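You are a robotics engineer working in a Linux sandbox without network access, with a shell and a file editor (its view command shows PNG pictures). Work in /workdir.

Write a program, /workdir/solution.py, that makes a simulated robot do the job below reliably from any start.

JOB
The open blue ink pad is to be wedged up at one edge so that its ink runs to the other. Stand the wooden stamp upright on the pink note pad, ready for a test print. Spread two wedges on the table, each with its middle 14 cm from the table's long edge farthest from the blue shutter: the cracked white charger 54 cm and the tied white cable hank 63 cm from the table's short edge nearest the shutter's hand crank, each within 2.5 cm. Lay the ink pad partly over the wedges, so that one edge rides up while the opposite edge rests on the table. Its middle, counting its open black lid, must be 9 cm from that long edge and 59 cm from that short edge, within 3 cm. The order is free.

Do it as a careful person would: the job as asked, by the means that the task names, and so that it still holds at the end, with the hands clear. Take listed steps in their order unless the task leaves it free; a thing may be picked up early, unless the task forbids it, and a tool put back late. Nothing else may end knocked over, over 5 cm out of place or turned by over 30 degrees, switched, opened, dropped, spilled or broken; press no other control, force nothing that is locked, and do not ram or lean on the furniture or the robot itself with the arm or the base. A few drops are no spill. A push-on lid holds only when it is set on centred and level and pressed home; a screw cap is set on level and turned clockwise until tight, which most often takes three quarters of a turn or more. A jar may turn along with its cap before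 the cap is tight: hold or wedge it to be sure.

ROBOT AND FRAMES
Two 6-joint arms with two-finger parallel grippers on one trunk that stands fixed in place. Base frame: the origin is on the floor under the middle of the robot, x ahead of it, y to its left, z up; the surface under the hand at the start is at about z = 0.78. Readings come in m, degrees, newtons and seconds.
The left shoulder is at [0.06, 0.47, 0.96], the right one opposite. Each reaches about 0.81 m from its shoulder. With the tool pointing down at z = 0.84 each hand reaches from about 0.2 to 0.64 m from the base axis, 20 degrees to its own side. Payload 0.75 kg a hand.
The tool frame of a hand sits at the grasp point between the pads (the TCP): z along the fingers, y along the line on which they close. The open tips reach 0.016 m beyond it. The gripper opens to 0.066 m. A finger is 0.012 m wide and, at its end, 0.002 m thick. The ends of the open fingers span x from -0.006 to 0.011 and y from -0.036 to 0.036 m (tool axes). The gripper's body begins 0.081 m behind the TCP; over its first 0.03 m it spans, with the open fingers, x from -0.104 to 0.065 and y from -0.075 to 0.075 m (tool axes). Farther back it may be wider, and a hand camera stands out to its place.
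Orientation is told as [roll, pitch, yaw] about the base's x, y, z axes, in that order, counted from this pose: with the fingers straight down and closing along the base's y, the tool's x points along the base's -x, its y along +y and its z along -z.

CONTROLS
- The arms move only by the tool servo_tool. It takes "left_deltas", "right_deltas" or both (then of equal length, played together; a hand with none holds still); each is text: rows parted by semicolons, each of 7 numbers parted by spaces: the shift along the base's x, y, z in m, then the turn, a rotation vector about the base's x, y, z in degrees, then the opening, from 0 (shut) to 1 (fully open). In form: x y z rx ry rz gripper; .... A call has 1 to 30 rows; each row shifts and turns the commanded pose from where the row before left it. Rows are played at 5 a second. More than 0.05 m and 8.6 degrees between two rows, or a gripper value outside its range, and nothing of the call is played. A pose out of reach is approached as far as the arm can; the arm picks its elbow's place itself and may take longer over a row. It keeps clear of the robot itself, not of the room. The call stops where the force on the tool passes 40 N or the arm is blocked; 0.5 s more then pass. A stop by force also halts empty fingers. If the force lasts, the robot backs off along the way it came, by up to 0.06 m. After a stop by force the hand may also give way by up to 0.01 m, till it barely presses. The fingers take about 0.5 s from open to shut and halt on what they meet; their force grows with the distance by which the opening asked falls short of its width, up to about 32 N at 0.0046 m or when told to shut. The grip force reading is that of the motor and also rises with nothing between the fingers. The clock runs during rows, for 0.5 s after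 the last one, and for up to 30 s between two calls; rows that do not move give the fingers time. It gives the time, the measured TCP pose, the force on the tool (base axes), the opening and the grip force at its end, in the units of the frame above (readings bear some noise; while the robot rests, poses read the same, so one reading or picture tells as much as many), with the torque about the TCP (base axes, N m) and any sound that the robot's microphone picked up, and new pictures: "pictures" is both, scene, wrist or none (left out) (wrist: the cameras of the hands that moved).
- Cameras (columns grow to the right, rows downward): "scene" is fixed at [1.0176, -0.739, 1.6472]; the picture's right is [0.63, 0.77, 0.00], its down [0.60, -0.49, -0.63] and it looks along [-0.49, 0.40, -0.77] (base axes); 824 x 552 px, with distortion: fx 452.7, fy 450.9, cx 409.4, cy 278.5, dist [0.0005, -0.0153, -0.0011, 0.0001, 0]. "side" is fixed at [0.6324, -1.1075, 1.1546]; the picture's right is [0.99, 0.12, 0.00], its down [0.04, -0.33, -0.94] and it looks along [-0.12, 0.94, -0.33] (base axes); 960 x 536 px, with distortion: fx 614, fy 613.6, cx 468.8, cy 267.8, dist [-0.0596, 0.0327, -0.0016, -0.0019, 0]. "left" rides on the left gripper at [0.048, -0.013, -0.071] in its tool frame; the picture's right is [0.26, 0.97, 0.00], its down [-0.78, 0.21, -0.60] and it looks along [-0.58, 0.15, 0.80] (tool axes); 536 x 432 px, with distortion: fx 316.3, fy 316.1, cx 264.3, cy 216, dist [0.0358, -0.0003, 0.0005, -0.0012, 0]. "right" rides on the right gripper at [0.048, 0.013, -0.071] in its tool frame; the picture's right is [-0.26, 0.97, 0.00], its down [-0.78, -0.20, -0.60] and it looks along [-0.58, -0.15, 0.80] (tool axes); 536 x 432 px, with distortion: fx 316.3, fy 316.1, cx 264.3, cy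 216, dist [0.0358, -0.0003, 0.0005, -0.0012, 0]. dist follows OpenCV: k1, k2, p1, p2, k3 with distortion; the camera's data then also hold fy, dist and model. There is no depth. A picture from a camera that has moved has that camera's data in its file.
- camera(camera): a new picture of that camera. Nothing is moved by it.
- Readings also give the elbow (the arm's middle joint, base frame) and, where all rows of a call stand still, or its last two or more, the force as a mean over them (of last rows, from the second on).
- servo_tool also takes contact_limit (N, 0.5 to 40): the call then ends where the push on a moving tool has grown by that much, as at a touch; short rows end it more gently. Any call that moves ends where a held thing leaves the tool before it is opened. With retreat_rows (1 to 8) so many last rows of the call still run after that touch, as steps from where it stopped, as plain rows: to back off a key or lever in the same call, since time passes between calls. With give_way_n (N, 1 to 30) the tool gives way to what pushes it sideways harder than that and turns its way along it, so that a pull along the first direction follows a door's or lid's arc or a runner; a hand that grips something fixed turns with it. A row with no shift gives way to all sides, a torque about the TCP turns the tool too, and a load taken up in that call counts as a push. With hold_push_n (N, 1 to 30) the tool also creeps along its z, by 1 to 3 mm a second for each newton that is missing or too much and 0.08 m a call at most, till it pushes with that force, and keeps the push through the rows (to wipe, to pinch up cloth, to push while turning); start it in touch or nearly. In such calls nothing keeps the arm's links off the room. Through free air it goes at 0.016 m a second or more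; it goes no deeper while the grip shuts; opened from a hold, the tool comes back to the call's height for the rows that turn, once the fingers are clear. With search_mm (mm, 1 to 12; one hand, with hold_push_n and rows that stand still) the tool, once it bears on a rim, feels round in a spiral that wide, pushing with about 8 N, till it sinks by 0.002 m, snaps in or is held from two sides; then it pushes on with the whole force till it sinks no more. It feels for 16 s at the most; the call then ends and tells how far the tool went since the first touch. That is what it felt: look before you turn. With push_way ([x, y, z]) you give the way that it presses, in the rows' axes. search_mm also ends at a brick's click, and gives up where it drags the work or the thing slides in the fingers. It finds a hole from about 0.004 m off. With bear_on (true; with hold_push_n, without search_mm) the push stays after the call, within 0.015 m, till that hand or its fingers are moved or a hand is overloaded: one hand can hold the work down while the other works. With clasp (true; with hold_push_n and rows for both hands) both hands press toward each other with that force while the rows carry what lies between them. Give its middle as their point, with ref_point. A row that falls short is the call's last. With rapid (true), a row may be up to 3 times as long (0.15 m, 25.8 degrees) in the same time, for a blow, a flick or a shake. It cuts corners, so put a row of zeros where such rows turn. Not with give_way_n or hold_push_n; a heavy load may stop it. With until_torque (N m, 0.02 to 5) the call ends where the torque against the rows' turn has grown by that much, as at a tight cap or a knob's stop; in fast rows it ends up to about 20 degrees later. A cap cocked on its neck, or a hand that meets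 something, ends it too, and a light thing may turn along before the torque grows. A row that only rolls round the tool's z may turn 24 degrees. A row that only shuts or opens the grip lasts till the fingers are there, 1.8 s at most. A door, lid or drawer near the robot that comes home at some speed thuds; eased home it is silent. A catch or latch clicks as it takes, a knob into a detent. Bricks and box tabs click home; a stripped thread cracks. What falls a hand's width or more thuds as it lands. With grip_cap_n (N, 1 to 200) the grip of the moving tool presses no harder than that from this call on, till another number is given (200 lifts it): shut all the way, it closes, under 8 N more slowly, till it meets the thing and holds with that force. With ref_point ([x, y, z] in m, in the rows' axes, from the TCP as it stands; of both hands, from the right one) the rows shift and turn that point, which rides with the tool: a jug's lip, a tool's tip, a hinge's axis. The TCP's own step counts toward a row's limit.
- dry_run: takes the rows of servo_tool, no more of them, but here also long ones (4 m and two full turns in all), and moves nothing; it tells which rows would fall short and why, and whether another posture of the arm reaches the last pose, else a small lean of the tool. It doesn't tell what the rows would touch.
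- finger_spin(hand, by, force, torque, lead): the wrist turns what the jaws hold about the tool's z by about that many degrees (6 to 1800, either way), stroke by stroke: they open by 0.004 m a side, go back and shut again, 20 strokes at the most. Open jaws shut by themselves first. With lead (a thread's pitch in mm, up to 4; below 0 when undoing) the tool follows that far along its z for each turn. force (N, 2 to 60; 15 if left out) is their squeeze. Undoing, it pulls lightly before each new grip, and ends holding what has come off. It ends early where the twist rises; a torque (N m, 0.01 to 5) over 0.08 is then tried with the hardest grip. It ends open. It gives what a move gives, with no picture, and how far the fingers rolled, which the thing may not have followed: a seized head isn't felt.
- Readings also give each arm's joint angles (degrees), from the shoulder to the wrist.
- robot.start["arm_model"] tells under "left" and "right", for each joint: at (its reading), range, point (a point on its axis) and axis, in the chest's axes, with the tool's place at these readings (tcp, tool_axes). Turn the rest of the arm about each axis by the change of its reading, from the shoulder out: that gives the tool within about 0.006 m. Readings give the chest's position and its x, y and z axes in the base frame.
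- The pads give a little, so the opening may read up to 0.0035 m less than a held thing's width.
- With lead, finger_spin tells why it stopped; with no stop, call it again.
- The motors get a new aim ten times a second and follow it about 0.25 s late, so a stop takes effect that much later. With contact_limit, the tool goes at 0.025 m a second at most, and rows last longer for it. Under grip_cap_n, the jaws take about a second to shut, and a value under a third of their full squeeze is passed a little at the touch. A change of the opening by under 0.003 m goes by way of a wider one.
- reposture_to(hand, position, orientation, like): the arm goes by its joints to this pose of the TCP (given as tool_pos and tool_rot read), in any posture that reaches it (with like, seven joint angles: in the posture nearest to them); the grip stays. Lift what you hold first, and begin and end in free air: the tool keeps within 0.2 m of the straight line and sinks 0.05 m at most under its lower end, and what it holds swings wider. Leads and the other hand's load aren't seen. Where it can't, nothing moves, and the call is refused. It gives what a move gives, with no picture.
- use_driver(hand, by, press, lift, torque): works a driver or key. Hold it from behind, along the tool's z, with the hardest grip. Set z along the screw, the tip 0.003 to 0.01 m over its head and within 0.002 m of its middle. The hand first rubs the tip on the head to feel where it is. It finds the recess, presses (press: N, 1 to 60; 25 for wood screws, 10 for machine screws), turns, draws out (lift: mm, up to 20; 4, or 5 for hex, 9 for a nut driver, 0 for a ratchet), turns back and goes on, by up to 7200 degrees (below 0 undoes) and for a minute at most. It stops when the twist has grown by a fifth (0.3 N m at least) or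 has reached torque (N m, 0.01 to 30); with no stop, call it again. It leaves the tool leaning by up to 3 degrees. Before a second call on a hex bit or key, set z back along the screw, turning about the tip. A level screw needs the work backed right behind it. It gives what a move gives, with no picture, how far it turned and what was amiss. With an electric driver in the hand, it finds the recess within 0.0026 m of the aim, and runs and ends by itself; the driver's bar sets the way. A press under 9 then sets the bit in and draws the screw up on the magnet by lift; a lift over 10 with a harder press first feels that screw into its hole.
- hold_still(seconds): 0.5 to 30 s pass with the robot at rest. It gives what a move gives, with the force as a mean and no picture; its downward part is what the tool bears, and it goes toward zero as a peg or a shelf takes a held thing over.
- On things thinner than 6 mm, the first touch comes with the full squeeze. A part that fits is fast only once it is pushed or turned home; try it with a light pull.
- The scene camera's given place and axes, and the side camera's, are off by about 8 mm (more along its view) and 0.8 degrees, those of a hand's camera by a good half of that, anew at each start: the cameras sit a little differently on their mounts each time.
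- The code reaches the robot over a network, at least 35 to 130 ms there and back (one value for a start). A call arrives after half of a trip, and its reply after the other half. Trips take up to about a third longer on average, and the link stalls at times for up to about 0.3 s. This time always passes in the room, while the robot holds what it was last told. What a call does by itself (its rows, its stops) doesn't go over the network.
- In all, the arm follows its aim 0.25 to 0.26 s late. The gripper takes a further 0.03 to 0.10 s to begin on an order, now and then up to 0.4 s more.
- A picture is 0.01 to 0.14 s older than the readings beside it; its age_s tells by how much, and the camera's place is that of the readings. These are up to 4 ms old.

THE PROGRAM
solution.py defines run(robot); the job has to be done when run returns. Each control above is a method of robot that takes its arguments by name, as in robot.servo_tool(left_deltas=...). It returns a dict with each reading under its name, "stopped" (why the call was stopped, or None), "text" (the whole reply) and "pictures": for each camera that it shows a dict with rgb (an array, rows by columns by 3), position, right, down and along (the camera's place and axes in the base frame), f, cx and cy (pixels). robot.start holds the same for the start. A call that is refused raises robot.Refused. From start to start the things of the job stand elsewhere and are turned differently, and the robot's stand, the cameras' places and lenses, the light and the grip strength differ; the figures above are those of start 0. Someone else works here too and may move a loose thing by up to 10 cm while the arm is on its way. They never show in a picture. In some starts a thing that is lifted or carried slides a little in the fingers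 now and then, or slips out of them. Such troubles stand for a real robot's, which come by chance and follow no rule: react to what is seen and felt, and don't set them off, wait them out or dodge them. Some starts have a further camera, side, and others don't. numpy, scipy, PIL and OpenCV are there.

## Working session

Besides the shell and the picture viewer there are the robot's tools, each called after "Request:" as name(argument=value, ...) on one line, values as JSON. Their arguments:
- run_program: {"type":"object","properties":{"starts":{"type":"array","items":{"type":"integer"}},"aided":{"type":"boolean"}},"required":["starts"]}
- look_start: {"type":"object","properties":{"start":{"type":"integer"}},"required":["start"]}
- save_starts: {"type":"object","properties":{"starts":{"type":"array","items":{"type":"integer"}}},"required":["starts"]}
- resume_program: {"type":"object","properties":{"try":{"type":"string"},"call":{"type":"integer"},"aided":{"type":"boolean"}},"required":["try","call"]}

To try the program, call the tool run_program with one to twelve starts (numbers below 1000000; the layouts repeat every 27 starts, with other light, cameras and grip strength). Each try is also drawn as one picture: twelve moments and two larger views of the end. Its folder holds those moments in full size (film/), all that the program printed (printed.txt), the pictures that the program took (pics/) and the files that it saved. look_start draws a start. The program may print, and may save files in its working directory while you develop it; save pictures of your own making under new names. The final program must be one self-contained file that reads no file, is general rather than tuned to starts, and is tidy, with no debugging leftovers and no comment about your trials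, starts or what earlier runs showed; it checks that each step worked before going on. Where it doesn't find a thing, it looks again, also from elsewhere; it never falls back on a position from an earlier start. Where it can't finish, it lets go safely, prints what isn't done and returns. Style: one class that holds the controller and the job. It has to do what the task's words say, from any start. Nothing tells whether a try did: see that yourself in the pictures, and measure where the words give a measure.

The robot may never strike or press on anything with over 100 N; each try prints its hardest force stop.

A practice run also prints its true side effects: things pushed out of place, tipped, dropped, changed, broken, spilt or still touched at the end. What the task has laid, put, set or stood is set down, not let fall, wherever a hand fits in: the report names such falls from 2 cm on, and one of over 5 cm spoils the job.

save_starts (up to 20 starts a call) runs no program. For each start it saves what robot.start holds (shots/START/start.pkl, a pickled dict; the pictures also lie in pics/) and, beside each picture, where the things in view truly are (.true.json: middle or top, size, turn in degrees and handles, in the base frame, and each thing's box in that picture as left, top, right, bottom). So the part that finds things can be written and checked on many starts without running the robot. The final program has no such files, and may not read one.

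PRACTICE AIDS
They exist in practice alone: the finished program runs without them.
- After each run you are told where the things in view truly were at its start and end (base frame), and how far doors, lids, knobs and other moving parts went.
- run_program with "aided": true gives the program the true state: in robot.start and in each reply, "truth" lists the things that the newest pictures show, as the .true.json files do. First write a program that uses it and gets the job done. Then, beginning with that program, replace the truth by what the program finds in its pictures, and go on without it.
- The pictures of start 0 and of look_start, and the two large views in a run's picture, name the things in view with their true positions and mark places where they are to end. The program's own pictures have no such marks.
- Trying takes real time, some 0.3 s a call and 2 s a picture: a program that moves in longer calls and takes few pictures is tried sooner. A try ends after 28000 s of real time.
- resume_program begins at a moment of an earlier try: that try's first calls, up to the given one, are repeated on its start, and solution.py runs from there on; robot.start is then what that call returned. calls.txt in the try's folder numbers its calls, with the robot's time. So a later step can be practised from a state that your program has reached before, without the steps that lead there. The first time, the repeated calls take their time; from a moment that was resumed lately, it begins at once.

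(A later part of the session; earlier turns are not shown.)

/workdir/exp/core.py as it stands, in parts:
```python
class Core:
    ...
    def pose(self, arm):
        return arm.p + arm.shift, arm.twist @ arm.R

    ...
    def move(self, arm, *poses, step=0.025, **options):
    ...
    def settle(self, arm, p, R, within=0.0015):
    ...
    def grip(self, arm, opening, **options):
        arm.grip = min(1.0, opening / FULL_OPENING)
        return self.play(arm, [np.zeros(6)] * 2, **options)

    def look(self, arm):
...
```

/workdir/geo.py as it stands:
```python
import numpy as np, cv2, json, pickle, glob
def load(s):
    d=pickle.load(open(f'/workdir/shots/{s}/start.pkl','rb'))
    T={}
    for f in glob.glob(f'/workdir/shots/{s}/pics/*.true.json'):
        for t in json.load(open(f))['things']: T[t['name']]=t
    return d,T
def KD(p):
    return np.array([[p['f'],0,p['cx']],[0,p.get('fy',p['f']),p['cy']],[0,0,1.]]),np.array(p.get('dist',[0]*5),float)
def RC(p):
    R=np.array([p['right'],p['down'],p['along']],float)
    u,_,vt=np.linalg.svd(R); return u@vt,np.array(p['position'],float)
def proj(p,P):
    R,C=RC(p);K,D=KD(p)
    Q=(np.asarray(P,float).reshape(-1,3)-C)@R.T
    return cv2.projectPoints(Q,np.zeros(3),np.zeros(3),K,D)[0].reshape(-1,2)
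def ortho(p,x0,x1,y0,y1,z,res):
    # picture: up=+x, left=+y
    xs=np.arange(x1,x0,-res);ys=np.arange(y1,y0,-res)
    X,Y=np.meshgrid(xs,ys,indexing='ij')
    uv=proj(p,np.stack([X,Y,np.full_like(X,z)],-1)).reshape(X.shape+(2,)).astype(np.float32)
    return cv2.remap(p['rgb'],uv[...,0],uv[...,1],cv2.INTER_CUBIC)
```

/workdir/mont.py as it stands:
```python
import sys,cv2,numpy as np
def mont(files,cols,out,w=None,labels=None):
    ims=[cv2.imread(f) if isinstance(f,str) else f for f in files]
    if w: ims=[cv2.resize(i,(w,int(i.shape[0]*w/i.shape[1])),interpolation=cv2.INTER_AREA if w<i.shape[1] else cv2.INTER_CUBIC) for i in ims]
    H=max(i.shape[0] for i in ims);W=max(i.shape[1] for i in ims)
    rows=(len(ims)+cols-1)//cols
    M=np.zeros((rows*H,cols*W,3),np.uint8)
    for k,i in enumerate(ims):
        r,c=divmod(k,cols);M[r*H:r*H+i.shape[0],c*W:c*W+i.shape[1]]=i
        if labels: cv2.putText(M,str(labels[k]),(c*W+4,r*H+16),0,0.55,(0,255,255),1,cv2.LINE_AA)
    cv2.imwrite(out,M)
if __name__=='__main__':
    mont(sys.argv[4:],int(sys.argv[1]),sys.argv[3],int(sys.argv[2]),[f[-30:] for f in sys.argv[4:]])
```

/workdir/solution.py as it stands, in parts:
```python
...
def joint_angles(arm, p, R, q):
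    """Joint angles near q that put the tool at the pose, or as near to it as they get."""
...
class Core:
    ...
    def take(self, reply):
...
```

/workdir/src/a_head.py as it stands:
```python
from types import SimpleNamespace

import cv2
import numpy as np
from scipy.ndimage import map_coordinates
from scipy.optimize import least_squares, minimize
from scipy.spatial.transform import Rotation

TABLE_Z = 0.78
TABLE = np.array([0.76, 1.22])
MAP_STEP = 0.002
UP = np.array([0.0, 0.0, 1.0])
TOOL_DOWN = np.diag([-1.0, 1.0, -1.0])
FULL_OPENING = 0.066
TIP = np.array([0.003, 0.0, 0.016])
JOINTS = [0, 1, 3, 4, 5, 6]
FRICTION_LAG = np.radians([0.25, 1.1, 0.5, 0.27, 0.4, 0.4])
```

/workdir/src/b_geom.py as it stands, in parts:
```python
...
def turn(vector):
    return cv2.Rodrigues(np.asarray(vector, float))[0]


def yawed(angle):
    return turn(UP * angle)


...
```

View /workdir/v/a.png

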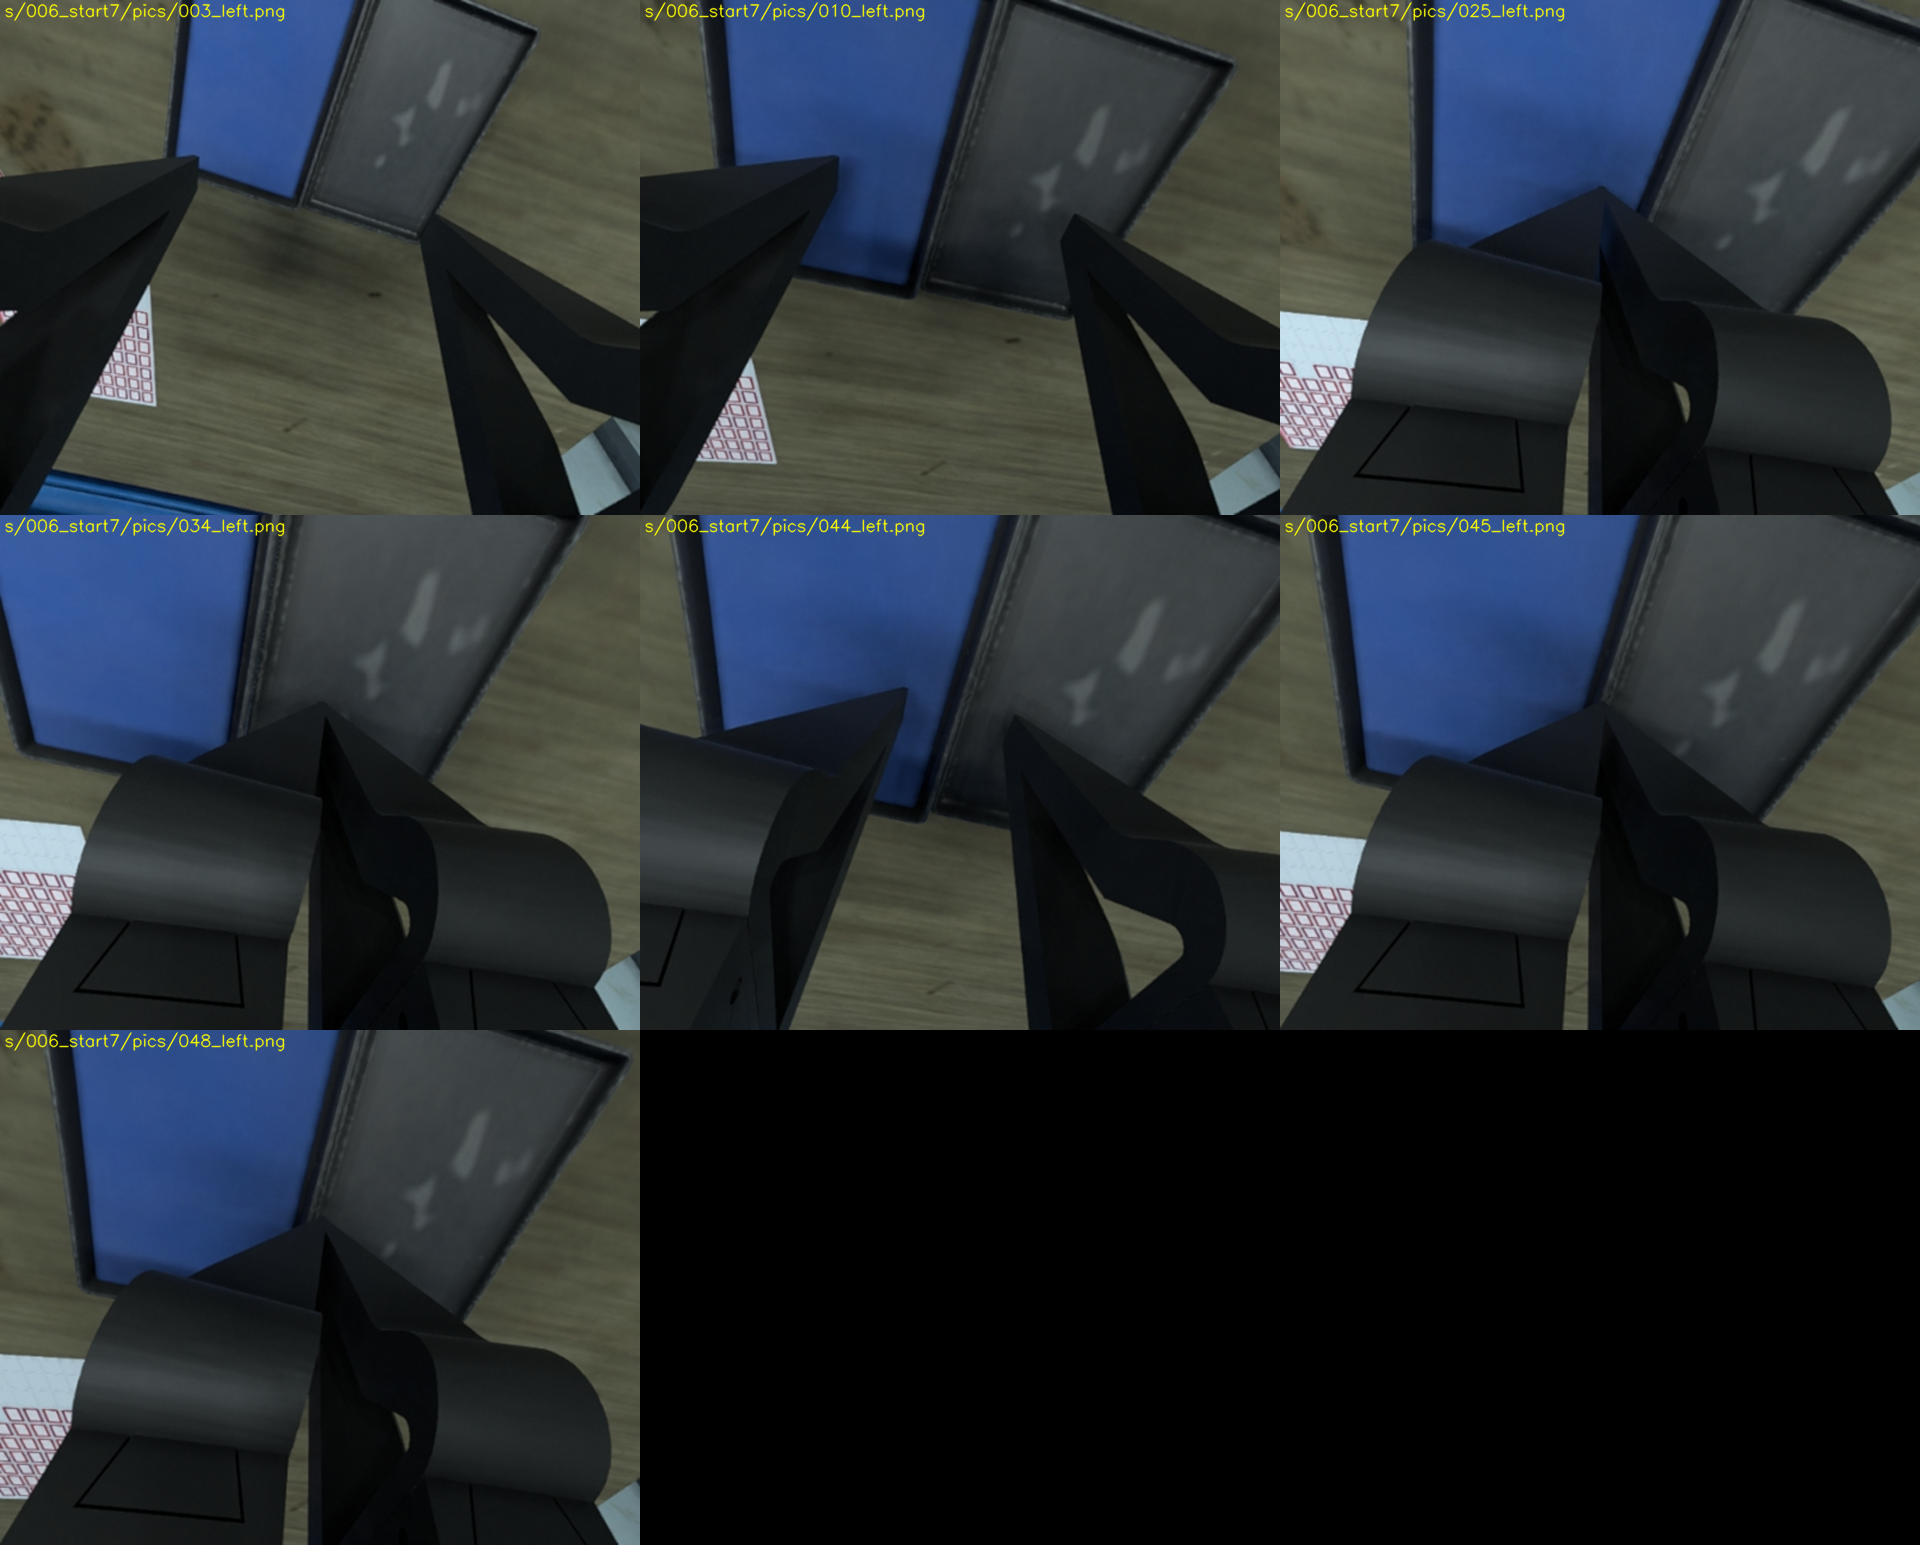

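```bash
cd /workdir && cat > t11.py <<'EOF'
import solution as S, numpy as np, pickle
from geo import load
from scipy.spatial.transform import Rotation
class Rb: pass
d,T=load(7); r=Rb(); r.start=d
c=S.Core(r)
L=pickle.load(open('runs/005_start7/log.pkl','rb'))
np.set_printoptions(precision=2,suppress=True,linewidth=200)
prev=None
for i,e in enumerate(L[1:]):
    c.take(e)
    a=c.arms[0] if i<111 else c.arms[1]
    qc=S.joint_angles(a,*e['cmd'][a.name],a.q)
    if e['tag'].startswith('j'):
        k=int(e['tag'][1])
        print(a.name[0],e['tag'],'%.2f'%np.degrees(qc-a.q)[k],end=' | ' if i%13 else '\n')
    else:
        print('\n',a.name[0],e['tag'],'q',np.degrees(a.q),'dq',np.degrees(a.q-prev) if prev is not None else '', 'lag',np.degrees(qc-a.q),end='')
    prev=a.q
EOF
python3 t11.py | grep -v '^$'
```

```text
 l move q [30.82 14.11 91.47  0.64 73.88 30.4 ] dq  lag [ 0.63  0.65  0.25 -0.61 -0.33  1.  ]l j1+3 1.04 | l j1+1 1.27 | l j1+1 1.18 | l j1-1 0.13 | l j1-1 -0.87 | l j1-1 -0.91 | l j1-1 -1.01 | l j1-1 -1.08 | l j1-1 -1.22 | l j1+1 -0.23 | l j1+1 0.81 | l j1+1 0.97 | l j1-1 -0.03
l j2+3 -0.23 | l j2+1 -0.22 | l j2+1 -0.24 | l j2-1 -0.80 | l j2-1 -1.02 | l j2-1 -1.15 | l j2-1 -1.12 | l j2-1 -1.00 | l j2-1 -0.99 | l j2+1 -0.00 | l j2+1 -0.27 | l j2+1 -0.35 | l j2-1 -1.03
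l j4+3 0.22 | l j4+1 0.55 | l j4+1 0.44 | l j4-1 -0.03 | l j4-1 -0.30 | l j4-1 -0.15 | l j4-1 -0.31 | l j4-1 -0.30 | l j4-1 -0.20 | l j4+1 0.56 | l j4+1 0.42 | l j4+1 0.51 | l j4-1 -0.47
l j0+3 0.64 | l j0+1 0.45 | l j0+1 0.66 | l j0-1 0.25 | l j0-1 -0.04 | l j0-1 0.24 | l j0-1 0.09 | l j0-1 0.10 | l j0-1 -0.05 | l j0+1 0.38 | l j0+1 0.48 | l j0+1 0.33 | l j0-1 0.09
l j3+3 -0.45 | l j3+1 -0.12 | l j3+1 -0.35 | l j3-1 -0.73 | l j3-1 -0.59 | l j3-1 -0.87 | l j3-1 -0.78 | l j3-1 -0.63 | l j3-1 -1.02 | l j3+1 -0.39 | l j3+1 -0.28 | l j3+1 -0.27 | l j3-1 -0.92
l j5+3 0.86 | l j5+1 1.09 | l j5+1 0.79 | l j5-1 -0.30 | l j5-1 0.17 | l j5-1 -0.20 | l j5-1 0.58 | l j5-1 0.57 | l j5-1 0.06 | l j5+1 1.02 | l j5+1 0.59 | l j5+1 0.69 | l j5-1 -0.04
 l rnd q [ 17.86   7.16 108.29  -9.28  64.39  15.78] dq [-14.3   -8.34  14.83 -10.82 -10.05 -16.65] lag [ 0.45 -0.85  0.26 -1.37 -0.57  1.25]
 l rnd q [25.59 27.29 72.32 11.26 80.42 27.21] dq [  7.73  20.14 -35.97  20.55  16.03  11.43] lag [ 0.25  0.78 -1.29 -0.39  0.51  0.33]
 l rnd q [ 22.06  -0.69 116.02   0.21  58.48  14.12] dq [ -3.54 -27.98  43.71 -11.06 -21.94 -13.09] lag [ 0.8  -0.42 -0.34 -1.37 -0.31  1.43]
 l rnd q [44.02  9.54 96.19 -0.33 69.49 82.34] dq [ 21.97  10.22 -19.83  -0.54  11.02  68.22] lag [-0.05  1.1  -1.43  0.69  0.73 -0.08]
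 l rnd q [20.15 18.95 85.35 -3.21 68.24 58.23] dq [-23.87   9.42 -10.84  -2.88  -1.25 -24.11] lag [-0.13  1.29 -1.98 -0.3   0.8   0.12]
 l rnd q [42.5  32.69 61.95  0.49 90.96 75.75] dq [ 22.34  13.74 -23.4    3.7   22.72  17.52] lag [-0.11  0.86 -1.47  0.37  0.95 -0.15]
 l rnd q [ 34.7   -2.69 116.42   7.34  60.39  59.75] dq [ -7.8  -35.37  54.47   6.85 -30.56 -16.  ] lag [-0.2  -0.64  0.11  0.17  0.12 -0.23]
 l rnd q [37.29 24.12 73.45  0.42 82.23 57.79] dq [  2.6   26.81 -42.97  -6.91  21.83  -1.96] lag [ 0.32  0.95 -1.56 -0.3   1.12  0.01]
 l rnd q [ 28.64  -4.02 114.64  -8.48  71.14  55.76] dq [ -8.65 -28.14  41.2   -8.91 -11.09  -2.03] lag [-0.13 -0.55  0.44 -0.36 -0.55  0.23]
 l rnd q [48.75 27.6  68.12  0.74 94.33 46.36] dq [ 20.11  31.61 -46.52   9.22  23.19  -9.41] lag [ 0.25  0.5  -0.7  -0.22  0.6  -0.12]
 l rnd q [49.33 31.88 63.07  0.36 93.15 31.93] dq [  0.58   4.28  -5.05  -0.38  -1.18 -14.43] lag [ 0.21  0.99 -1.51 -0.51  0.49 -0.14]
 l rnd q [ 37.19   1.94 107.11 -11.57  72.19  39.19] dq [-12.14 -29.93  44.04 -11.92 -20.95   7.26] lag [-0.15 -1.14  0.57 -0.62 -0.47  0.8 ]
 l rnd q [25.96 24.89 75.75  7.98 72.74 57.54] dq [-11.23  22.95 -31.37  19.55   0.55  18.35] lag [-0.05  0.68 -1.16  0.18  0.8   0.24]
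 l rnd q [ 11.58  23.31  79.71   5.21  85.23 -11.77] dq [-14.38  -1.58   3.96  -2.77  12.49 -69.31] lag [ 0.41 -1.84  0.3  -1.24 -0.4   0.3 ]
 l rnd q [37.27 38.28 50.28  5.86 87.03 22.23] dq [ 25.69  14.97 -29.43   0.65   1.81  33.99] lag [ 0.35  0.71 -1.55 -0.63  0.39  0.52]
 l rnd q [35.89 27.26 77.09  7.15 68.66 26.9 ] dq [ -1.38 -11.02  26.81   1.29 -18.37   4.67] lag [ 0.15 -1.53 -0.4  -0.43  0.07  0.42]
 l rnd q [ 34.     3.61 109.5   -1.73  72.28  28.82] dq [ -1.89 -23.65  32.41  -8.87   3.62   1.92] lag [ 0.14 -0.94  0.41 -0.85  0.06  0.54]
 l rnd q [21.11 23.27 74.9   3.97 83.19 -3.41] dq [-12.89  19.66 -34.6    5.69  10.92 -32.23] lag [ 0.17  0.58 -0.65 -0.83 -0.2  -0.04]
 l rnd q [32.38 32.95 66.24  1.61 70.99 52.68] dq [ 11.27   9.68  -8.66  -2.35 -12.2   56.09] lag [ 0.08  0.8  -1.54 -0.3   0.86  0.12]
 l rnd q [38.31 35.72 59.54  3.6  86.57 34.85] dq [  5.93   2.77  -6.7    1.99  15.57 -17.82] lag [ 0.14  0.72 -1.37 -0.38  0.67 -0.13]
 l rnd q [15.95  9.75 97.66  3.5  72.95  4.49] dq [-22.36 -25.97  38.13  -0.1  -13.62 -30.37] lag [ 0.13 -1.33  0.37 -0.78 -0.61  0.14]
 l rnd q [ 47.93  10.54 100.05  -0.85  64.28  54.1 ] dq [31.98  0.79  2.39 -4.36 -8.67 49.62] lag [ 0.11  1.18 -1.15 -0.05 -0.07  0.27]
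 l rnd q [17.82 26.95 69.49 -1.45 88.44 51.  ] dq [-30.11  16.41 -30.56  -0.59  24.16  -3.1 ] lag [-0.23  1.24 -1.95 -0.28  1.11 -0.04]
 l rnd q [28.51 19.97 91.05  1.16 65.05 -1.33] dq [ 10.68  -6.99  21.56   2.61 -23.39 -52.33] lag [ 0.31 -1.34  0.17 -0.84 -0.59  0.58]
 l rnd q [ 22.8   10.36 101.77  -4.43  69.31  -3.69] dq [-5.71 -9.61 10.72 -5.59  4.25 -2.36] lag [ 0.43 -1.32  0.77 -1.38 -0.68  0.9 ]
 l rnd q [ 32.59  33.78  63.98 -10.03  82.71  52.8 ] dq [  9.79  23.42 -37.79  -5.6   13.4   56.49] lag [ 0.18  1.21 -1.82 -0.18  1.07  0.26]
 l rnd q [42.05 14.78 96.76 -3.94 75.94 80.99] dq [  9.45 -19.    32.78   6.09  -6.76  28.19] lag [-0.04 -0.74 -0.42  0.55  0.06  0.09]
 l rnd q [22.48 11.55 97.88  0.29 67.8  57.7 ] dq [-19.57  -3.23   1.12   4.23  -8.15 -23.29] lag [ 0.21 -0.32 -1.22  0.03 -0.    0.03]
 l rnd q [ 11.17  -3.81 113.24   3.96  74.13   0.63] dq [-11.31 -15.35  15.36   3.67   6.34 -57.07] lag [ 0.72 -0.86  0.7  -0.92 -0.63  0.82]
 l rnd q [31.17 17.73 92.89  3.49 78.49 13.25] dq [ 20.01  21.54 -20.35  -0.47   4.35  12.62] lag [ 0.66  0.91 -0.6  -0.92 -0.26  0.66]
 l move q [ 26.11 -16.49 109.3    1.    87.43  25.62] dq [ -5.06 -34.22  16.41  -2.49   8.94  12.37] lag [ 0.48 -0.66  0.6  -0.98 -0.14  0.92]
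 l move q [ 26.03 -16.64 109.39   1.04  87.59  25.54] dq [-0.08 -0.15  0.08  0.04  0.16 -0.08] lag [ 0.56 -0.5   0.52 -1.02 -0.3   1.  ]r j1+3 0.53 | r j1+1 0.67 | r j1+1 0.87 | r j1-1 -0.16 | r j1-1 -1.15 | r j1-1 -1.58 | r j1-1 -1.76
r j1-1 -1.25 | r j1-1 -1.44 | r j1+1 -0.43 | r j1+1 0.60 | r j1+1 0.88 | r j1-1 -0.25 | r j2+3 -0.11 | r j2+1 -0.13 | r j2+1 -0.25 | r j2-1 -0.89 | r j2-1 -0.98 | r j2-1 -0.90 | r j2-1 -1.18
r j2-1 -0.92 | r j2-1 -0.76 | r j2+1 -0.51 | r j2+1 -0.24 | r j2+1 -0.11 | r j2-1 -0.64 | r j4+3 0.68 | r j4+1 0.63 | r j4+1 0.86 | r j4-1 0.13 | r j4-1 0.35 | r j4-1 -0.30 | r j4-1 -0.28
r j4-1 -0.38 | r j4-1 -0.19 | r j4+1 0.87 | r j4+1 0.53 | r j4+1 0.64 | r j4-1 0.04 | 
```

```bash
cd /workdir && sed -i 's/^FRICTION_LAG.*/FRICTION_LAG = np.radians([0.17, 0.85, 0.3, 0.2, 0.27, 0.25])/' src/a_head.py && cat > exp/e3.py <<'EOF'


def run(robot):
    c = Core(robot)
    T = {t['name']: t for t in robot.start['truth']}
    centre = np.r_[T['packing table']['top'][:2], 0]
    print('centre', c.centre, centre)
    pad = np.array(T['ink pad']['centre']) - centre
    arm = c.arms[0]
    def say(tag):
        r = c.reply
        print(tag, 'tip', np.round((c.pose(arm)[0] + c.pose(arm)[1] @ TIP - pad) * 1000 + (0, 0, 8), 1), 'op', r['left_opening'], 'ff', r['left_finger_force'], 'F', r['left_ft_force'], r['stopped'], [(t['centre'], t['yaw'], t['tilt']) for t in r.get('truth', []) or [] if t['name'] == 'ink pad'])
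    R = TOOL_DOWN
    def at(dx, dy, z): return pad + (dx, dy, z - 0.008) - R @ TIP
    c.move(arm, (at(0, 0, 0.1), R)); c.look(arm)
    c.move(arm, (at(0, 0, 0.04), R)); c.settle(arm, at(0, 0, 0.04), R); c.look(arm)
    c.settle(arm, at(0, 0, 0.035), R); say('hover')
    c.grip(arm, 0)
    for dy in (-0.02, 0.02):
        c.move(arm, (at(0, dy, 0.032), R)); c.move(arm, (at(0, dy, 0.024), R)); say('over')
        for k in range(7):
            c.move(arm, (at(0, dy, (c.pose(arm)[0] - at(0, dy, 0))[2] - 0.003), R), **({'pictures': 'wrist'} if k == 6 else {})); say(f'probe {dy}')
        c.move(arm, (at(0, dy, 0.045), R), step=0.01); say('up')
    c.grip(arm, 0.03)
    c.move(arm, (at(0, 0, 0.032), R)); c.move(arm, (at(0, 0, 0.024), R)); say('over')
    c.move(arm, (at(0, 0, 0.008), R), step=0.004, pictures='wrist'); say('down')
    c.grip(arm, 0, pictures='wrist'); c.grip(arm, 0); say('shut')
    c.move(arm, (c.pose(arm)[0] + 0.02 * UP, R), step=0.005, pictures='both'); say('lift')
EOF
cat src/a_head.py src/b_geom.py src/c_table.py exp/core.py exp/e3.py > solution.py
```

```text
(no output)
```

Request:
run_program(starts=[7], aided=true)

```text
start 7: the program ran to its end; ended at 47 s after 35 calls; force stops 0; side effects: ink pad is still touched; picture: runs/007_start7/film.png
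truly, at the start (base frame, m): rubber stamp middle [0.475, -0.358, 0.819], turned -94.0 degrees; sticky notes middle [0.441, -0.126, 0.785], turned 106.0 degrees; cracked wall charger middle [0.513, -0.241, 0.793], turned 85.0 degrees; packing table top [0.63, 0.05, 0.78], turned -90.0 degrees; tied cable hank middle [0.519, 0.02, 0.788], turned -90.0 degrees; ink pad middle [0.45, 0.295, 0.849], turned 0.0 degrees; seal label middle [0.657, -0.232, 0.899], turned 94.0 degrees; seal end of the sealed speaker box marked f middle [0.661, -0.232, 0.903], turned to 90.0 degrees (shut 0.0, open 90.0); flap of the sealed speaker box marked f middle [0.658, -0.231, 0.874], turned to -0.0 degrees (shut 0.0, open 70.0); seal end of the loosely sealed speaker box middle [0.657, -0.321, 0.907], turned to 22.0 degrees (shut 0.0, open 90.0); seal label middle [0.655, -0.321, 0.899], turned 95.0 degrees; seal label middle [0.657, -0.229, 0.837], turned 97.0 degrees; flap of the loosely sealed speaker box middle [0.657, -0.322, 0.874], turned to -0.0 degrees (shut 0.0, open 70.0); flap of the unsealed speaker box middle [0.45, 0.23, 0.812], turned to 0.0 degrees (shut 0.0, open 70.0); flap of the sealed speaker box marked d middle [0.659, -0.23, 0.812], turned to 0.0 degrees (shut 0.0, open 70.0); seal label middle [0.657, -0.319, 0.837], turned 96.0 degrees
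truly, at the end (base frame, m): rubber stamp middle [0.475, -0.358, 0.819], turned -94.0 degrees; sticky notes middle [0.441, -0.126, 0.785], turned 106.0 degrees; cracked wall charger middle [0.513, -0.241, 0.793], turned 85.0 degrees; packing table top [0.63, 0.05, 0.78], turned -90.0 degrees; tied cable hank middle [0.519, 0.02, 0.788], turned -90.0 degrees; ink pad middle [0.448, 0.298, 0.857], turned 0.0 degrees; unsealed speaker box middle [0.45, 0.295, 0.811], turned 0.0 degrees; flap of the unsealed speaker box middle [0.45, 0.23, 0.812], turned to 0.0 degrees (shut 0.0, open 70.0); curled stray label middle [0.588, 0.078, 0.78], turned 115.0 degrees; end of the label in the first column of the first  middle [0.692, 0.192, 0.781], turned to -0.0 degrees (shut 0.0, open 90.0); label sheet middle [0.656, 0.125, 0.78], turned -83.0 degrees; end of the label in the second column of the first middle [0.694, 0.178, 0.781], turned to -0.0 degrees (shut 0.0, open 90.0); label in the first column of the first row middle [0.701, 0.193, 0.781], turned -83.0 degrees; label in the second column of the first row middle [0.702, 0.179, 0.781], turned -83.0 degrees; end of the label in the third column of the first  middle [0.695, 0.165, 0.781], turned to -0.0 degrees (shut 0.0, open 90.0); end of the label in the first column of the second middle [0.711, 0.194, 0.781], turned to 0.0 degrees (shut 0.0, open 90.0)
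truly, parts that move: seal end of the sealed speaker box marked f turns from 0 (shut) to 90 (open) degrees: 90 at the start, 90 to 90 on the way, 90 at the end; flap of the sealed speaker box marked f turns from 0 (shut) to 70 (open) degrees: -0 at the start, -0 to -0 on the way, -0 at the end; seal end of the loosely sealed speaker box turns from 0 (shut) to 90 (open) degrees: 22 at the start, 22 to 22 on the way, 22 at the end; flap of the loosely sealed speaker box turns from 0 (shut) to 70 (open) degrees: -0 at the start, -0 to -0 on the way, -0 at the end; flap of the unsealed speaker box turns from 0 (shut) to 70 (open) degrees: 0 at the start, 0 to 0 on the way, 0 at the end; flap of the sealed speaker box marked d turns from 0 (shut) to 70 (open) degrees: 0 at the start, 0 to 0 on the way, 0 at the end; curled stray label end turns from 0 (shut) to 90 (open) degrees: -64 at the start, -64 to -64 on the way, -64 at the end; end of the label in the first column of the first  turns from 0 (shut) to 90 (open) degrees: -0 at the start, -0 to -0 on the way, -0 at the end
0.9]
   settle 0 [0.4 0.2 3.4] [-0.  -0.1  1. ]
   settle 1 [ 0.3 -0.5  1.1] [ 0.1 -0.4 -0.1]
hover tip [ 0.5 -0.5 36.1] op 0.0661 ff 0.0 F [2.0, -0.8, 6.3] None [([0.45, 0.295, 0.849], 0.0, 0)]
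over tip [  2.9 -20.1  25. ] op 0.0 ff 22.3 F [1.9, -2.7, 5.3] None [([0.45, 0.295, 0.849], 0.0, 0)]
probe -0.02 tip [  0.5 -20.3  22.4] op 0.0 ff 22.8 F [3.9, -0.7, 5.2] None [([0.45, 0.295, 0.849], 0.0, 0)]
probe -0.02 tip [  0.2 -20.3  18.1] op 0.0 ff 22.6 F [2.6, -0.6, 5.3] None [([0.45, 0.295, 0.849], 0.0, 0)]
probe -0.02 tip [ -0.5 -19.8  15.1] op 0.0 ff 22.8 F [-2.5, 3.4, 3.2] None [([0.45, 0.295, 0.849], 0.0, 0)]
probe -0.02 tip [ -0.4 -20.   13.7] op 0.0 ff 22.7 F [3.2, -2.4, 9.7] None [([0.45, 0.295, 0.848], 0.0, 0)]
probe -0.02 tip [  0.1 -20.1  13.5] op 0.0 ff 22.8 F [1.1, -3.2, 11.4] None [([0.451, 0.294, 0.848], 0.0, 0)]
probe -0.02 tip [  0.3 -20.2  13.4] op 0.0 ff 22.9 F [1.5, 0.6, 18.9] None [([0.451, 0.294, 0.848], 0.0, 0)]
probe -0.02 tip [  0.3 -20.2  13.2] op 0.0 ff 22.9 F [-1.4, -1.2, 15.7] None [([0.451, 0.294, 0.848], 0.0, 0)]
up tip [ -3.1 -19.4  31.2] op 0.0 ff 22.8 F [0.3, 0.3, -9.0] None [([0.451, 0.294, 0.849], 0.0, 0)]
over tip [-1.2 20.1 24.2] op 0.0 ff 22.6 F [-5.6, 2.7, 2.0] None [([0.451, 0.294, 0.849], 0.0, 0)]
probe 0.02 tip [ 0.7 20.2 22.1] op 0.0 ff 22.3 F [-13.9, 4.2, 0.8] None [([0.451, 0.294, 0.849], 0.0, 0)]
probe 0.02 tip [ 1.  19.8 21.2] op 0.0 ff 22.8 F [3.4, -1.0, 6.5] None [([0.451, 0.294, 0.849], 0.0, 0)]
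probe 0.02 tip [-0.1 20.6 17.8] op 0.0 ff 22.3 F [-3.5, 1.1, 2.7] None [([0.451, 0.294, 0.849], 0.0, 0)]
probe 0.02 tip [ 0.2 20.1 15.4] op 0.0 ff 22.7 F [4.0, -0.5, 6.0] None [([0.451, 0.294, 0.849], 0.0, 0)]
probe 0.02 tip [-1.1 20.  10.7] op 0.0 ff 22.9 F [-4.1, 1.3, 2.2] None [([0.451, 0.294, 0.849], 0.0, 0)]
probe 0.02 tip [ 0.9 19.7  9.5] op 0.0 ff 23.0 F [1.6, -1.9, 6.3] None [([0.451, 0.294, 0.849], 0.0, 0)]
probe 0.02 tip [ 0.1 19.9  6.4] op 0.0 ff 22.7 F [1.3, 0.4, 4.9] None [([0.451, 0.294, 0.849], 0.0, 0)]
up tip [-1.9 21.  41.8] op 0.0 ff 22.6 F [-1.4, -1.5, -8.9] None [([0.451, 0.294, 0.849], 0.0, 0)]
over tip [ 1.1 -0.2 25.6] op 0.0299 ff 0.1 F [2.1, -0.9, 5.4] None [([0.451, 0.294, 0.849], 0.0, 0)]
down tip [ 0.4 -0.8 13.4] op 0.0301 ff 0.1 F [-1.9, 1.3, 17.7] None [([0.451, 0.294, 0.848], 0.0, 0)]
shut tip [ 0.8 -1.1 13. ] op 0.0022 ff 32.9 F [-3.1, 2.1, 16.1] None [([0.452, 0.296, 0.848], 0.0, 0)]
lift tip [-2.8  0.6 22.2] op 0.0022 ff 33.1 F [0.0, 0.0, -10.3] None [([0.448, 0.298, 0.857], 0.0, 2)]
```

```bash
cd /workdir && cat > t12.py <<'EOF'
import numpy as np
from geo import load
for s in range(27):
    d,T=load(s)
    c=np.array(T['packing table']['top'][:2])
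    o=f'{s:2d} c={c} '
    for n in ('cracked wall charger','tied cable hank','rubber stamp','sticky notes','ink pad','flap of the sealed speaker box marked f'):
        if n in T:
            p=np.array(T[n]['centre'][:2])-c
            o+=f"{n.split()[-1][:5]} ({p[0]:.3f},{p[1]:.3f},{T[n].get('yaw',0):.0f}) "
        else: o+=n+' ? '
    print(o, 'cam',np.round(d['pictures']['scene']['position'],2))
EOF
python3 t12.py; python3 - <<'EOF'
import sys; sys.path.insert(0,'/workdir')
from geo import *
names=set()
for s in range(40):
    d,T=load(s)
    for n,t in T.items():
        if 'speaker box' in n and 'size' in t and n not in names: names.add(n); print(s,T['packing table']['top'],t)
EOF
```

```text
 0 c=[0.58 0.05] charg (-0.234,-0.127,57) hank (-0.118,-0.066,-90) stamp (-0.079,-0.295,73) notes (-0.284,-0.425,-120) pad (-0.261,0.200,0) f (0.028,-0.281,0)  cam [ 1.02 -0.74  1.65]
 1 c=[0.68 0.  ] charg (-0.144,-0.142,-115) hank (-0.093,0.055,-90) stamp (-0.071,-0.251,65) notes (-0.224,-0.285,-46) pad (-0.180,0.238,0) flap of the sealed speaker box marked f ?  cam [1.02 0.61 1.77]
 2 c=[0.68 0.  ] charg (-0.215,-0.102,-97) hank (-0.088,-0.071,-90) stamp (-0.036,-0.357,-111) notes (-0.247,-0.258,-73) pad (-0.239,0.200,0) flap of the sealed speaker box marked f ?  cam [0.43 0.89 1.56]
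 3 c=[0.58 0.1 ] charg (0.002,-0.067,-82) hank (-0.051,0.118,-90) stamp (-0.225,-0.143,-77) notes (-0.303,-0.116,84) pad (-0.180,0.325,0) f (0.028,-0.281,0)  cam [0.81 0.72 1.9 ]
 4 c=[0.58 0.1 ] charg (-0.059,-0.165,-83) hank (-0.128,0.020,-90) stamp (-0.184,-0.342,-136) notes (-0.284,-0.329,168) pad (-0.180,0.300,0) f (0.028,-0.281,0)  cam [ 0.95 -0.43  1.89]
 5 c=[0.68 0.05] charg (-0.109,-0.077,-60) hank (-0.112,-0.140,-90) stamp (-0.176,-0.287,-100) notes (-0.226,-0.147,-173) pad (-0.180,0.290,0) f (0.028,-0.281,0)  cam [ 0.96 -0.73  1.75]
 6 c=[0.68 0.  ] charg (-0.271,-0.303,-113) hank (-0.215,-0.107,-90) stamp (-0.134,-0.221,-10) notes (-0.338,-0.412,-31) pad (-0.237,0.200,0) f (0.028,-0.281,0)  cam [ 1.04 -0.6   1.86]
 7 c=[0.63 0.05] charg (-0.117,-0.291,85) hank (-0.111,-0.030,-90) stamp (-0.155,-0.408,-94) notes (-0.189,-0.176,106) pad (-0.180,0.245,0) f (0.028,-0.281,0)  cam [0.84 0.71 1.87]
 8 c=[0.63 0.  ] charg (-0.053,-0.072,-180) hank (-0.150,0.033,-90) stamp (-0.212,-0.384,81) notes (-0.308,-0.292,9) pad (-0.149,0.200,0) f (0.028,-0.281,0)  cam [0.98 0.95 1.5 ]
 9 c=[0.68 0.05] charg (-0.154,-0.156,-98) hank (-0.096,-0.046,-90) stamp (-0.189,-0.376,130) notes (-0.310,-0.302,21) pad (-0.231,0.200,0) f (0.028,-0.281,0)  cam [ 1.13 -0.78  1.59]
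10 c=[0.63 0.  ] charg (0.026,-0.169,19) hank (-0.162,-0.079,-90) stamp (-0.072,-0.453,-109) notes (-0.221,-0.399,62) pad (-0.137,0.200,0) f (0.028,-0.281,0)  cam [1.   0.56 1.88]
11 c=[0.63 0.05] charg (-0.099,-0.037,127) hank (-0.279,-0.074,-90) stamp (-0.191,-0.164,139) notes (-0.330,-0.290,-28) pad (-0.180,0.242,0) f (0.028,-0.281,0)  cam [ 1.1  -0.44  1.87]
12 c=[0.63 0.05] charg (-0.229,-0.194,-118) hank (-0.091,-0.172,-90) stamp (-0.112,-0.382,-27) notes (-0.266,-0.428,121) pad (-0.257,0.185,0) f (0.028,-0.281,0)  cam [ 0.93 -0.64  1.82]
13 c=[0.63 0.  ] charg (-0.122,-0.090,113) hank (-0.020,-0.037,-90) stamp (-0.031,-0.317,96) notes (-0.257,-0.250,151) pad (-0.180,0.243,0) f (0.028,-0.281,0)  cam [0.6  1.   1.57]
14 c=[0.58 0.05] charg (-0.107,-0.218,6) hank (-0.211,-0.152,-90) stamp (-0.088,-0.398,8) notes (-0.230,-0.350,167) pad (-0.141,0.200,0) f (0.028,-0.281,0)  cam [ 1.03 -0.74  2.14]
15 c=[0.68 0.05] charg (-0.080,-0.322,-33) hank (-0.139,-0.119,-90) stamp (-0.167,-0.211,-67) notes (-0.326,-0.389,18) pad (-0.257,0.200,0) f (0.028,-0.281,0)  cam [1.16 0.82 1.64]
16 c=[0.63 0.05] charg (-0.278,-0.239,-7) hank (-0.082,-0.069,-90) stamp (-0.028,-0.388,-136) notes (-0.259,-0.433,-83) pad (-0.217,0.200,0) f (0.028,-0.281,0)  cam [1.09 0.63 1.81]
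17 c=[0.63 0.05] charg (-0.077,-0.061,-180) hank (-0.140,0.025,-90) stamp (-0.020,-0.380,115) notes (-0.211,-0.204,-78) pad (-0.180,0.253,0) flap of the sealed speaker box marked f ?  cam [ 1.11 -0.72  1.72]
18 c=[ 0.63 -0.05] charg (0.022,-0.102,-142) hank (-0.119,0.131,-90) stamp (-0.075,-0.301,-124) notes (-0.228,-0.282,-28) pad (-0.180,0.308,0) f (0.028,-0.281,0)  cam [1.11 0.55 1.79]
19 c=[0.58 0.1 ] charg (-0.093,-0.203,-98) hank (-0.061,-0.055,-90) stamp (-0.086,-0.390,132) notes (-0.239,-0.285,111) pad (-0.136,0.200,0) f (0.028,-0.281,0)  cam [ 0.77 -0.81  1.65]
20 c=[0.63 0.  ] charg (0.038,-0.136,108) hank (-0.208,-0.108,-90) stamp (-0.140,-0.203,9) notes (-0.216,-0.377,-103) pad (-0.121,0.214,0) f (0.028,-0.281,0)  cam [0.6  0.69 1.9 ]
21 c=[0.68 0.05] charg (-0.181,-0.220,-149) hank (-0.170,-0.131,-90) stamp (-0.164,-0.366,147) notes (-0.302,-0.349,-5) pad (-0.299,0.200,0) f (0.028,-0.281,0)  cam [ 0.97 -0.65  1.81]
22 c=[0.58 0.05] charg (-0.103,-0.147,9) hank (-0.117,-0.076,-90) stamp (-0.104,-0.274,54) notes (-0.229,-0.309,-90) pad (-0.261,0.200,0) f (0.028,-0.281,0)  cam [0.73 0.84 1.79]
23 c=[0.58 0.05] charg (-0.074,-0.046,10) hank (0.013,-0.029,-90) stamp (-0.092,-0.339,-31) notes (-0.238,-0.390,-76) pad (-0.180,0.257,0) f (0.028,-0.281,0)  cam [0.9  0.97 1.57]
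24 c=[0.63 0.05] charg (-0.128,-0.201,133) hank (-0.001,-0.148,-90) stamp (-0.105,-0.320,83) notes (-0.257,-0.324,-17) pad (-0.098,0.200,0) f (0.028,-0.281,0)  cam [ 1.11 -0.47  1.84]
25 c=[0.68 0.05] charg (-0.173,-0.155,68) hank (-0.327,-0.115,-90) stamp (-0.170,-0.309,-67) notes (-0.304,-0.432,-146) pad (-0.294,0.200,0) f (0.028,-0.281,0)  cam [0.95 0.71 1.85]
26 c=[0.63 0.05] charg (-0.061,-0.068,69) hank (-0.112,0.074,-90) stamp (-0.038,-0.265,137) notes (-0.214,-0.245,-125) pad (-0.180,0.308,0) flap of the sealed speaker box marked f ?  cam [ 0.99 -0.9   1.57]
0 [0.58, 0.05, 0.78] {'name': 'unsealed speaker box', 'centre': [0.319, 0.25, 0.811], 'size': [0.083, 0.133, 0.061], 'yaw': 0.0, 'tilt': 0, 'foot_top_z': [0.78, 0.841], 'box': [344, -2, 420, 142]}
```

```bash
cd /workdir && cat > exp/e4.py <<'EOF'


def run(robot):
    import pickle
    c = Core(robot)
    T = {t['name']: t for t in robot.start['truth']}
    centre = np.r_[T['packing table']['top'][:2], 0]
    arm = c.arms[1]
    out = []
    for name, zs in (('cracked wall charger', (0.1, 0.05)), ('rubber stamp', (0.12, 0.085)), ('tied cable hank', (0.1, 0.045)), ('sticky notes', (0.06,))):
        P = np.array(T[name]['centre']) - centre
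        P[2] = TABLE_Z
        for yaw, pitch, back in ((0, 0, 0), (30, -30, 0.02), (60, -42, 0.04)) if name != 'sticky notes' else ((0, 0, 0),):
            R = yawed(np.radians(yaw)) @ turn((0, np.radians(pitch), 0)) @ TOOL_DOWN
            for z in zs:
                p = P + z * UP - R @ TIP - yawed(np.radians(yaw)) @ (back + z * abs(np.sin(np.radians(pitch))), 0, 0)
                w = p - arm.shift - 0.2 * (arm.twist.T @ R)[:, 2] - arm.points[1]
                d = np.linalg.norm(w)
                if d > 0.59: p = p - w * (1, 1, 0) / d * (d - 0.59) * 1.05
                if z == zs[0]:
                    c.move(arm, (np.r_[c.pose(arm)[0][:2], 0.91], c.pose(arm)[1]), (np.r_[p[:2], 0.91], R), (p, R))
                else:
                    c.move(arm, (p, R))
                print(name, yaw, pitch, z, np.round(np.degrees(arm.q)), np.round((c.pose(arm)[0] - p) * 1000))
                v = c.look(arm)
                out.append((name, dict(R=v.R, C=v.C, rgb=v.rgb.astype(np.uint8), f=v.f, c=v.c, dist=v.dist), c.pose(arm)))
    pickle.dump((out, T), open('views.pkl', 'wb'))
EOF
cat src/a_head.py src/b_geom.py src/c_table.py exp/core.py exp/e4.py > solution.py
```

```text
(no output)
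```

Request:
run_program(starts=[7], aided=true)

```text
start 7: the program ran to its end; ended at 80 s after 39 calls; force stops 0; side effects: none; picture: runs/008_start7/film.png
truly, at the start (base frame, m): rubber stamp middle [0.475, -0.358, 0.819], turned -94.0 degrees; sticky notes middle [0.441, -0.126, 0.785], turned 106.0 degrees; cracked wall charger middle [0.513, -0.241, 0.793], turned 85.0 degrees; packing table top [0.63, 0.05, 0.78], turned -90.0 degrees; tied cable hank middle [0.519, 0.02, 0.788], turned -90.0 degrees; ink pad middle [0.45, 0.295, 0.849], turned 0.0 degrees; seal label middle [0.657, -0.232, 0.899], turned 94.0 degrees; seal end of the sealed speaker box marked f middle [0.661, -0.232, 0.903], turned to 90.0 degrees (shut 0.0, open 90.0); flap of the sealed speaker box marked f middle [0.658, -0.231, 0.874], turned to -0.0 degrees (shut 0.0, open 70.0); seal end of the loosely sealed speaker box middle [0.657, -0.321, 0.907], turned to 22.0 degrees (shut 0.0, open 90.0); seal label middle [0.655, -0.321, 0.899], turned 95.0 degrees; seal label middle [0.657, -0.229, 0.837], turned 97.0 degrees; flap of the loosely sealed speaker box middle [0.657, -0.322, 0.874], turned to -0.0 degrees (shut 0.0, open 70.0); flap of the unsealed speaker box middle [0.45, 0.23, 0.812], turned to 0.0 degrees (shut 0.0, open 70.0); flap of the sealed speaker box marked d middle [0.659, -0.23, 0.812], turned to 0.0 degrees (shut 0.0, open 70.0); seal label middle [0.657, -0.319, 0.837], turned 96.0 degrees
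truly, at the end (base frame, m): rubber stamp middle [0.475, -0.358, 0.819], turned -94.0 degrees; sticky notes middle [0.441, -0.126, 0.785], turned 106.0 degrees; cracked wall charger middle [0.422, -0.253, 0.793], turned 81.0 degrees; packing table top [0.63, 0.05, 0.78], turned -90.0 degrees; tied cable hank middle [0.519, 0.02, 0.788], turned -90.0 degrees; ink pad middle [0.45, 0.295, 0.849], turned 0.0 degrees; seal label middle [0.657, -0.229, 0.837], turned 97.0 degrees; flap of the sealed speaker box marked f middle [0.658, -0.231, 0.874], turned to -0.0 degrees (shut 0.0, open 70.0); seal label middle [0.657, -0.232, 0.899], turned 94.0 degrees; flap of the sealed speaker box marked d middle [0.659, -0.23, 0.812], turned to 0.0 degrees (shut 0.0, open 70.0); curled stray label middle [0.588, 0.078, 0.78], turned 115.0 degrees; curled stray label end middle [0.594, 0.081, 0.784], turned to -64.0 degrees (shut 0.0, open 90.0); seal label middle [0.657, -0.319, 0.837], turned 96.0 degrees; flap of the loosely sealed speaker box middle [0.657, -0.322, 0.874], turned to -0.0 degrees (shut 0.0, open 70.0); seal label middle [0.655, -0.321, 0.899], turned 95.0 degrees; flap of the sealed speaker box marked e middle [0.658, -0.316, 0.812], turned to 0.0 degrees (shut 0.0, open 70.0)
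truly, parts that move: seal end of the sealed speaker box marked f turns from 0 (shut) to 90 (open) degrees: 90 at the start, 90 to 90 on the way, 90 at the end; flap of the sealed speaker box marked f turns from 0 (shut) to 70 (open) degrees: -0 at the start, -0 to -0 on the way, -0 at the end; seal end of the loosely sealed speaker box turns from 0 (shut) to 90 (open) degrees: 22 at the start, 22 to 22 on the way, 22 at the end; flap of the loosely sealed speaker box turns from 0 (shut) to 70 (open) degrees: -0 at the start, -0 to -0 on the way, -0 at the end; flap of the unsealed speaker box turns from 0 (shut) to 70 (open) degrees: 0 at the start, 0 to 0 on the way, 0 at the end; flap of the sealed speaker box marked d turns from 0 (shut) to 70 (open) degrees: 0 at the start, 0 to 0 on the way, 0 at the end; flap of the sealed speaker box marked e turns from 0 (shut) to 70 (open) degrees: 0 at the start, 0 to 0 on the way, 0 at the end; curled stray label end turns from 0 (shut) to 90 (open) degrees: -64 at the start, -64 to -64 on the way, -64 at the end
cracked wall charger 0 0 0.1 [26. 37. 67.  1. 76. 26.] [-1. -1. -4.]
   look True 0.86 twist [-1.6 -0.9  1.9] shift [10.8 -2.3 -0.4]
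cracked wall charger 0 0 0.05 [26. 38. 74.  2. 68. 28.] [-1.  0. -0.]
   no match 0.6588736833428648
cracked wall charger 30 -30 0.1 [ 25.   7. 120.  10.  24. -11.] [1. 1. 4.]
   look True 0.9 twist [-1.6 -0.9  2.4] shift [ 9.2  1.4 -1. ]
cracked wall charger 30 -30 0.05 [ 25.  17. 118.  11.  16. -12.] [-2. -1. -2.]
   look True 0.8 twist [-1.8 -0.8  1.7] shift [ 8.   5.7 -0.5]
cracked wall charger 60 -42 0.1 [   1.   10.  123.   64.   42. -105.] [3. 1. 2.]
   look True 0.85 twist [-1.4 -0.6  2.5] shift [ 5.7  2.6 -1.5]
cracked wall charger 60 -42 0.05 [   6.   19.  121.   75.   34. -114.] [-3.  0. -0.]
   look True 0.7 twist [-2.3  0.3  1. ] shift [0.8 5.6 5.1]
rubber stamp 0 0 0.12 [13. 21. 90.  1. 69. 13.] [ 2. -1. -1.]
   look True 0.91 twist [-1.9 -0.6  2. ] shift [10.4 -1.5  0.3]
rubber stamp 0 0 0.085 [14. 21. 95.  2. 63. 15.] [1. 0. 2.]
   look True 0.79 twist [-1.8 -0.6  2.2] shift [ 9.1 -1.1  1.1]
rubber stamp 30 -30 0.12 [  3.  -9. 134.  30.  30. -47.] [ 2. -0.  4.]
   look True 0.82 twist [-1.8 -0.5  2.4] shift [ 8.4  1.3 -1.1]
rubber stamp 30 -30 0.085 [  6.  -0. 135.  35.  21. -52.] [ 0.  1. -3.]
   no match 0.6590762059103731
rubber stamp 60 -42 0.12 [ -23.    4.  127.   54.   58. -114.] [-3.  1.  1.]
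   look True 0.85 twist [-1.3 -0.2  2.4] shift [ 5.8  1.4 -2.1]
rubber stamp 60 -42 0.085 [ -18.    9.  128.   60.   50. -119.] [-0. -0. -1.]
   no match 0.616788434350575
tied cable hank 0 0 0.1 [46. 54. 34. -0. 93. 48.] [ 1. -2. -0.]
   look True 0.88 twist [-1.5 -1.5  1.2] shift [ 9.6  0.2 -0.1]
tied cable hank 0 0 0.045 [46. 57. 41.  2. 83. 47.] [-3. -2. -9.]
   look True 0.78 twist [-1.5 -1.5  1.5] shift [ 9.9 -0.1 -1.4]
tied cable hank 30 -30 0.1 [ 52.  36.  73. -13.  44.  31.] [ 0.  1. -5.]
   look True 0.9 twist [-1.4 -1.8  1.7] shift [ 8.7  1.8 -0.1]
tied cable hank 30 -30 0.045 [ 50.  45.  68. -13.  40.  31.] [ 1. -2.  2.]
   look True 0.84 twist [-1.5 -1.9  1.8] shift [ 8.3  2.5 -0.4]
tied cable hank 60 -42 0.1 [ 39.  25.  98.  43.  23. -54.] [-0.  1.  5.]
   look True 0.92 twist [-1.2 -1.4  2.4] shift [ 5.6  2.1 -2. ]
tied cable hank 60 -42 0.045 [ 41.  37.  90.  46.  18. -56.] [-2.  1. -5.]
   look True 0.81 twist [-1.1 -1.5  2.2] shift [ 4.7  2.9 -1.5]
sticky notes 0 0 0.06 [41. 39. 69.  1. 73. 42.] [-0.  2.  5.]
   look True 0.8 twist [-1.7 -1.3  1.6] shift [ 9.9  1.3 -0.9]
```

```bash
cd /workdir && python3 mont.py 4 536 v/a.png $(ls runs/008_start7/pics/*right.png | tail -n +2)
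```

```text
(no output)
```

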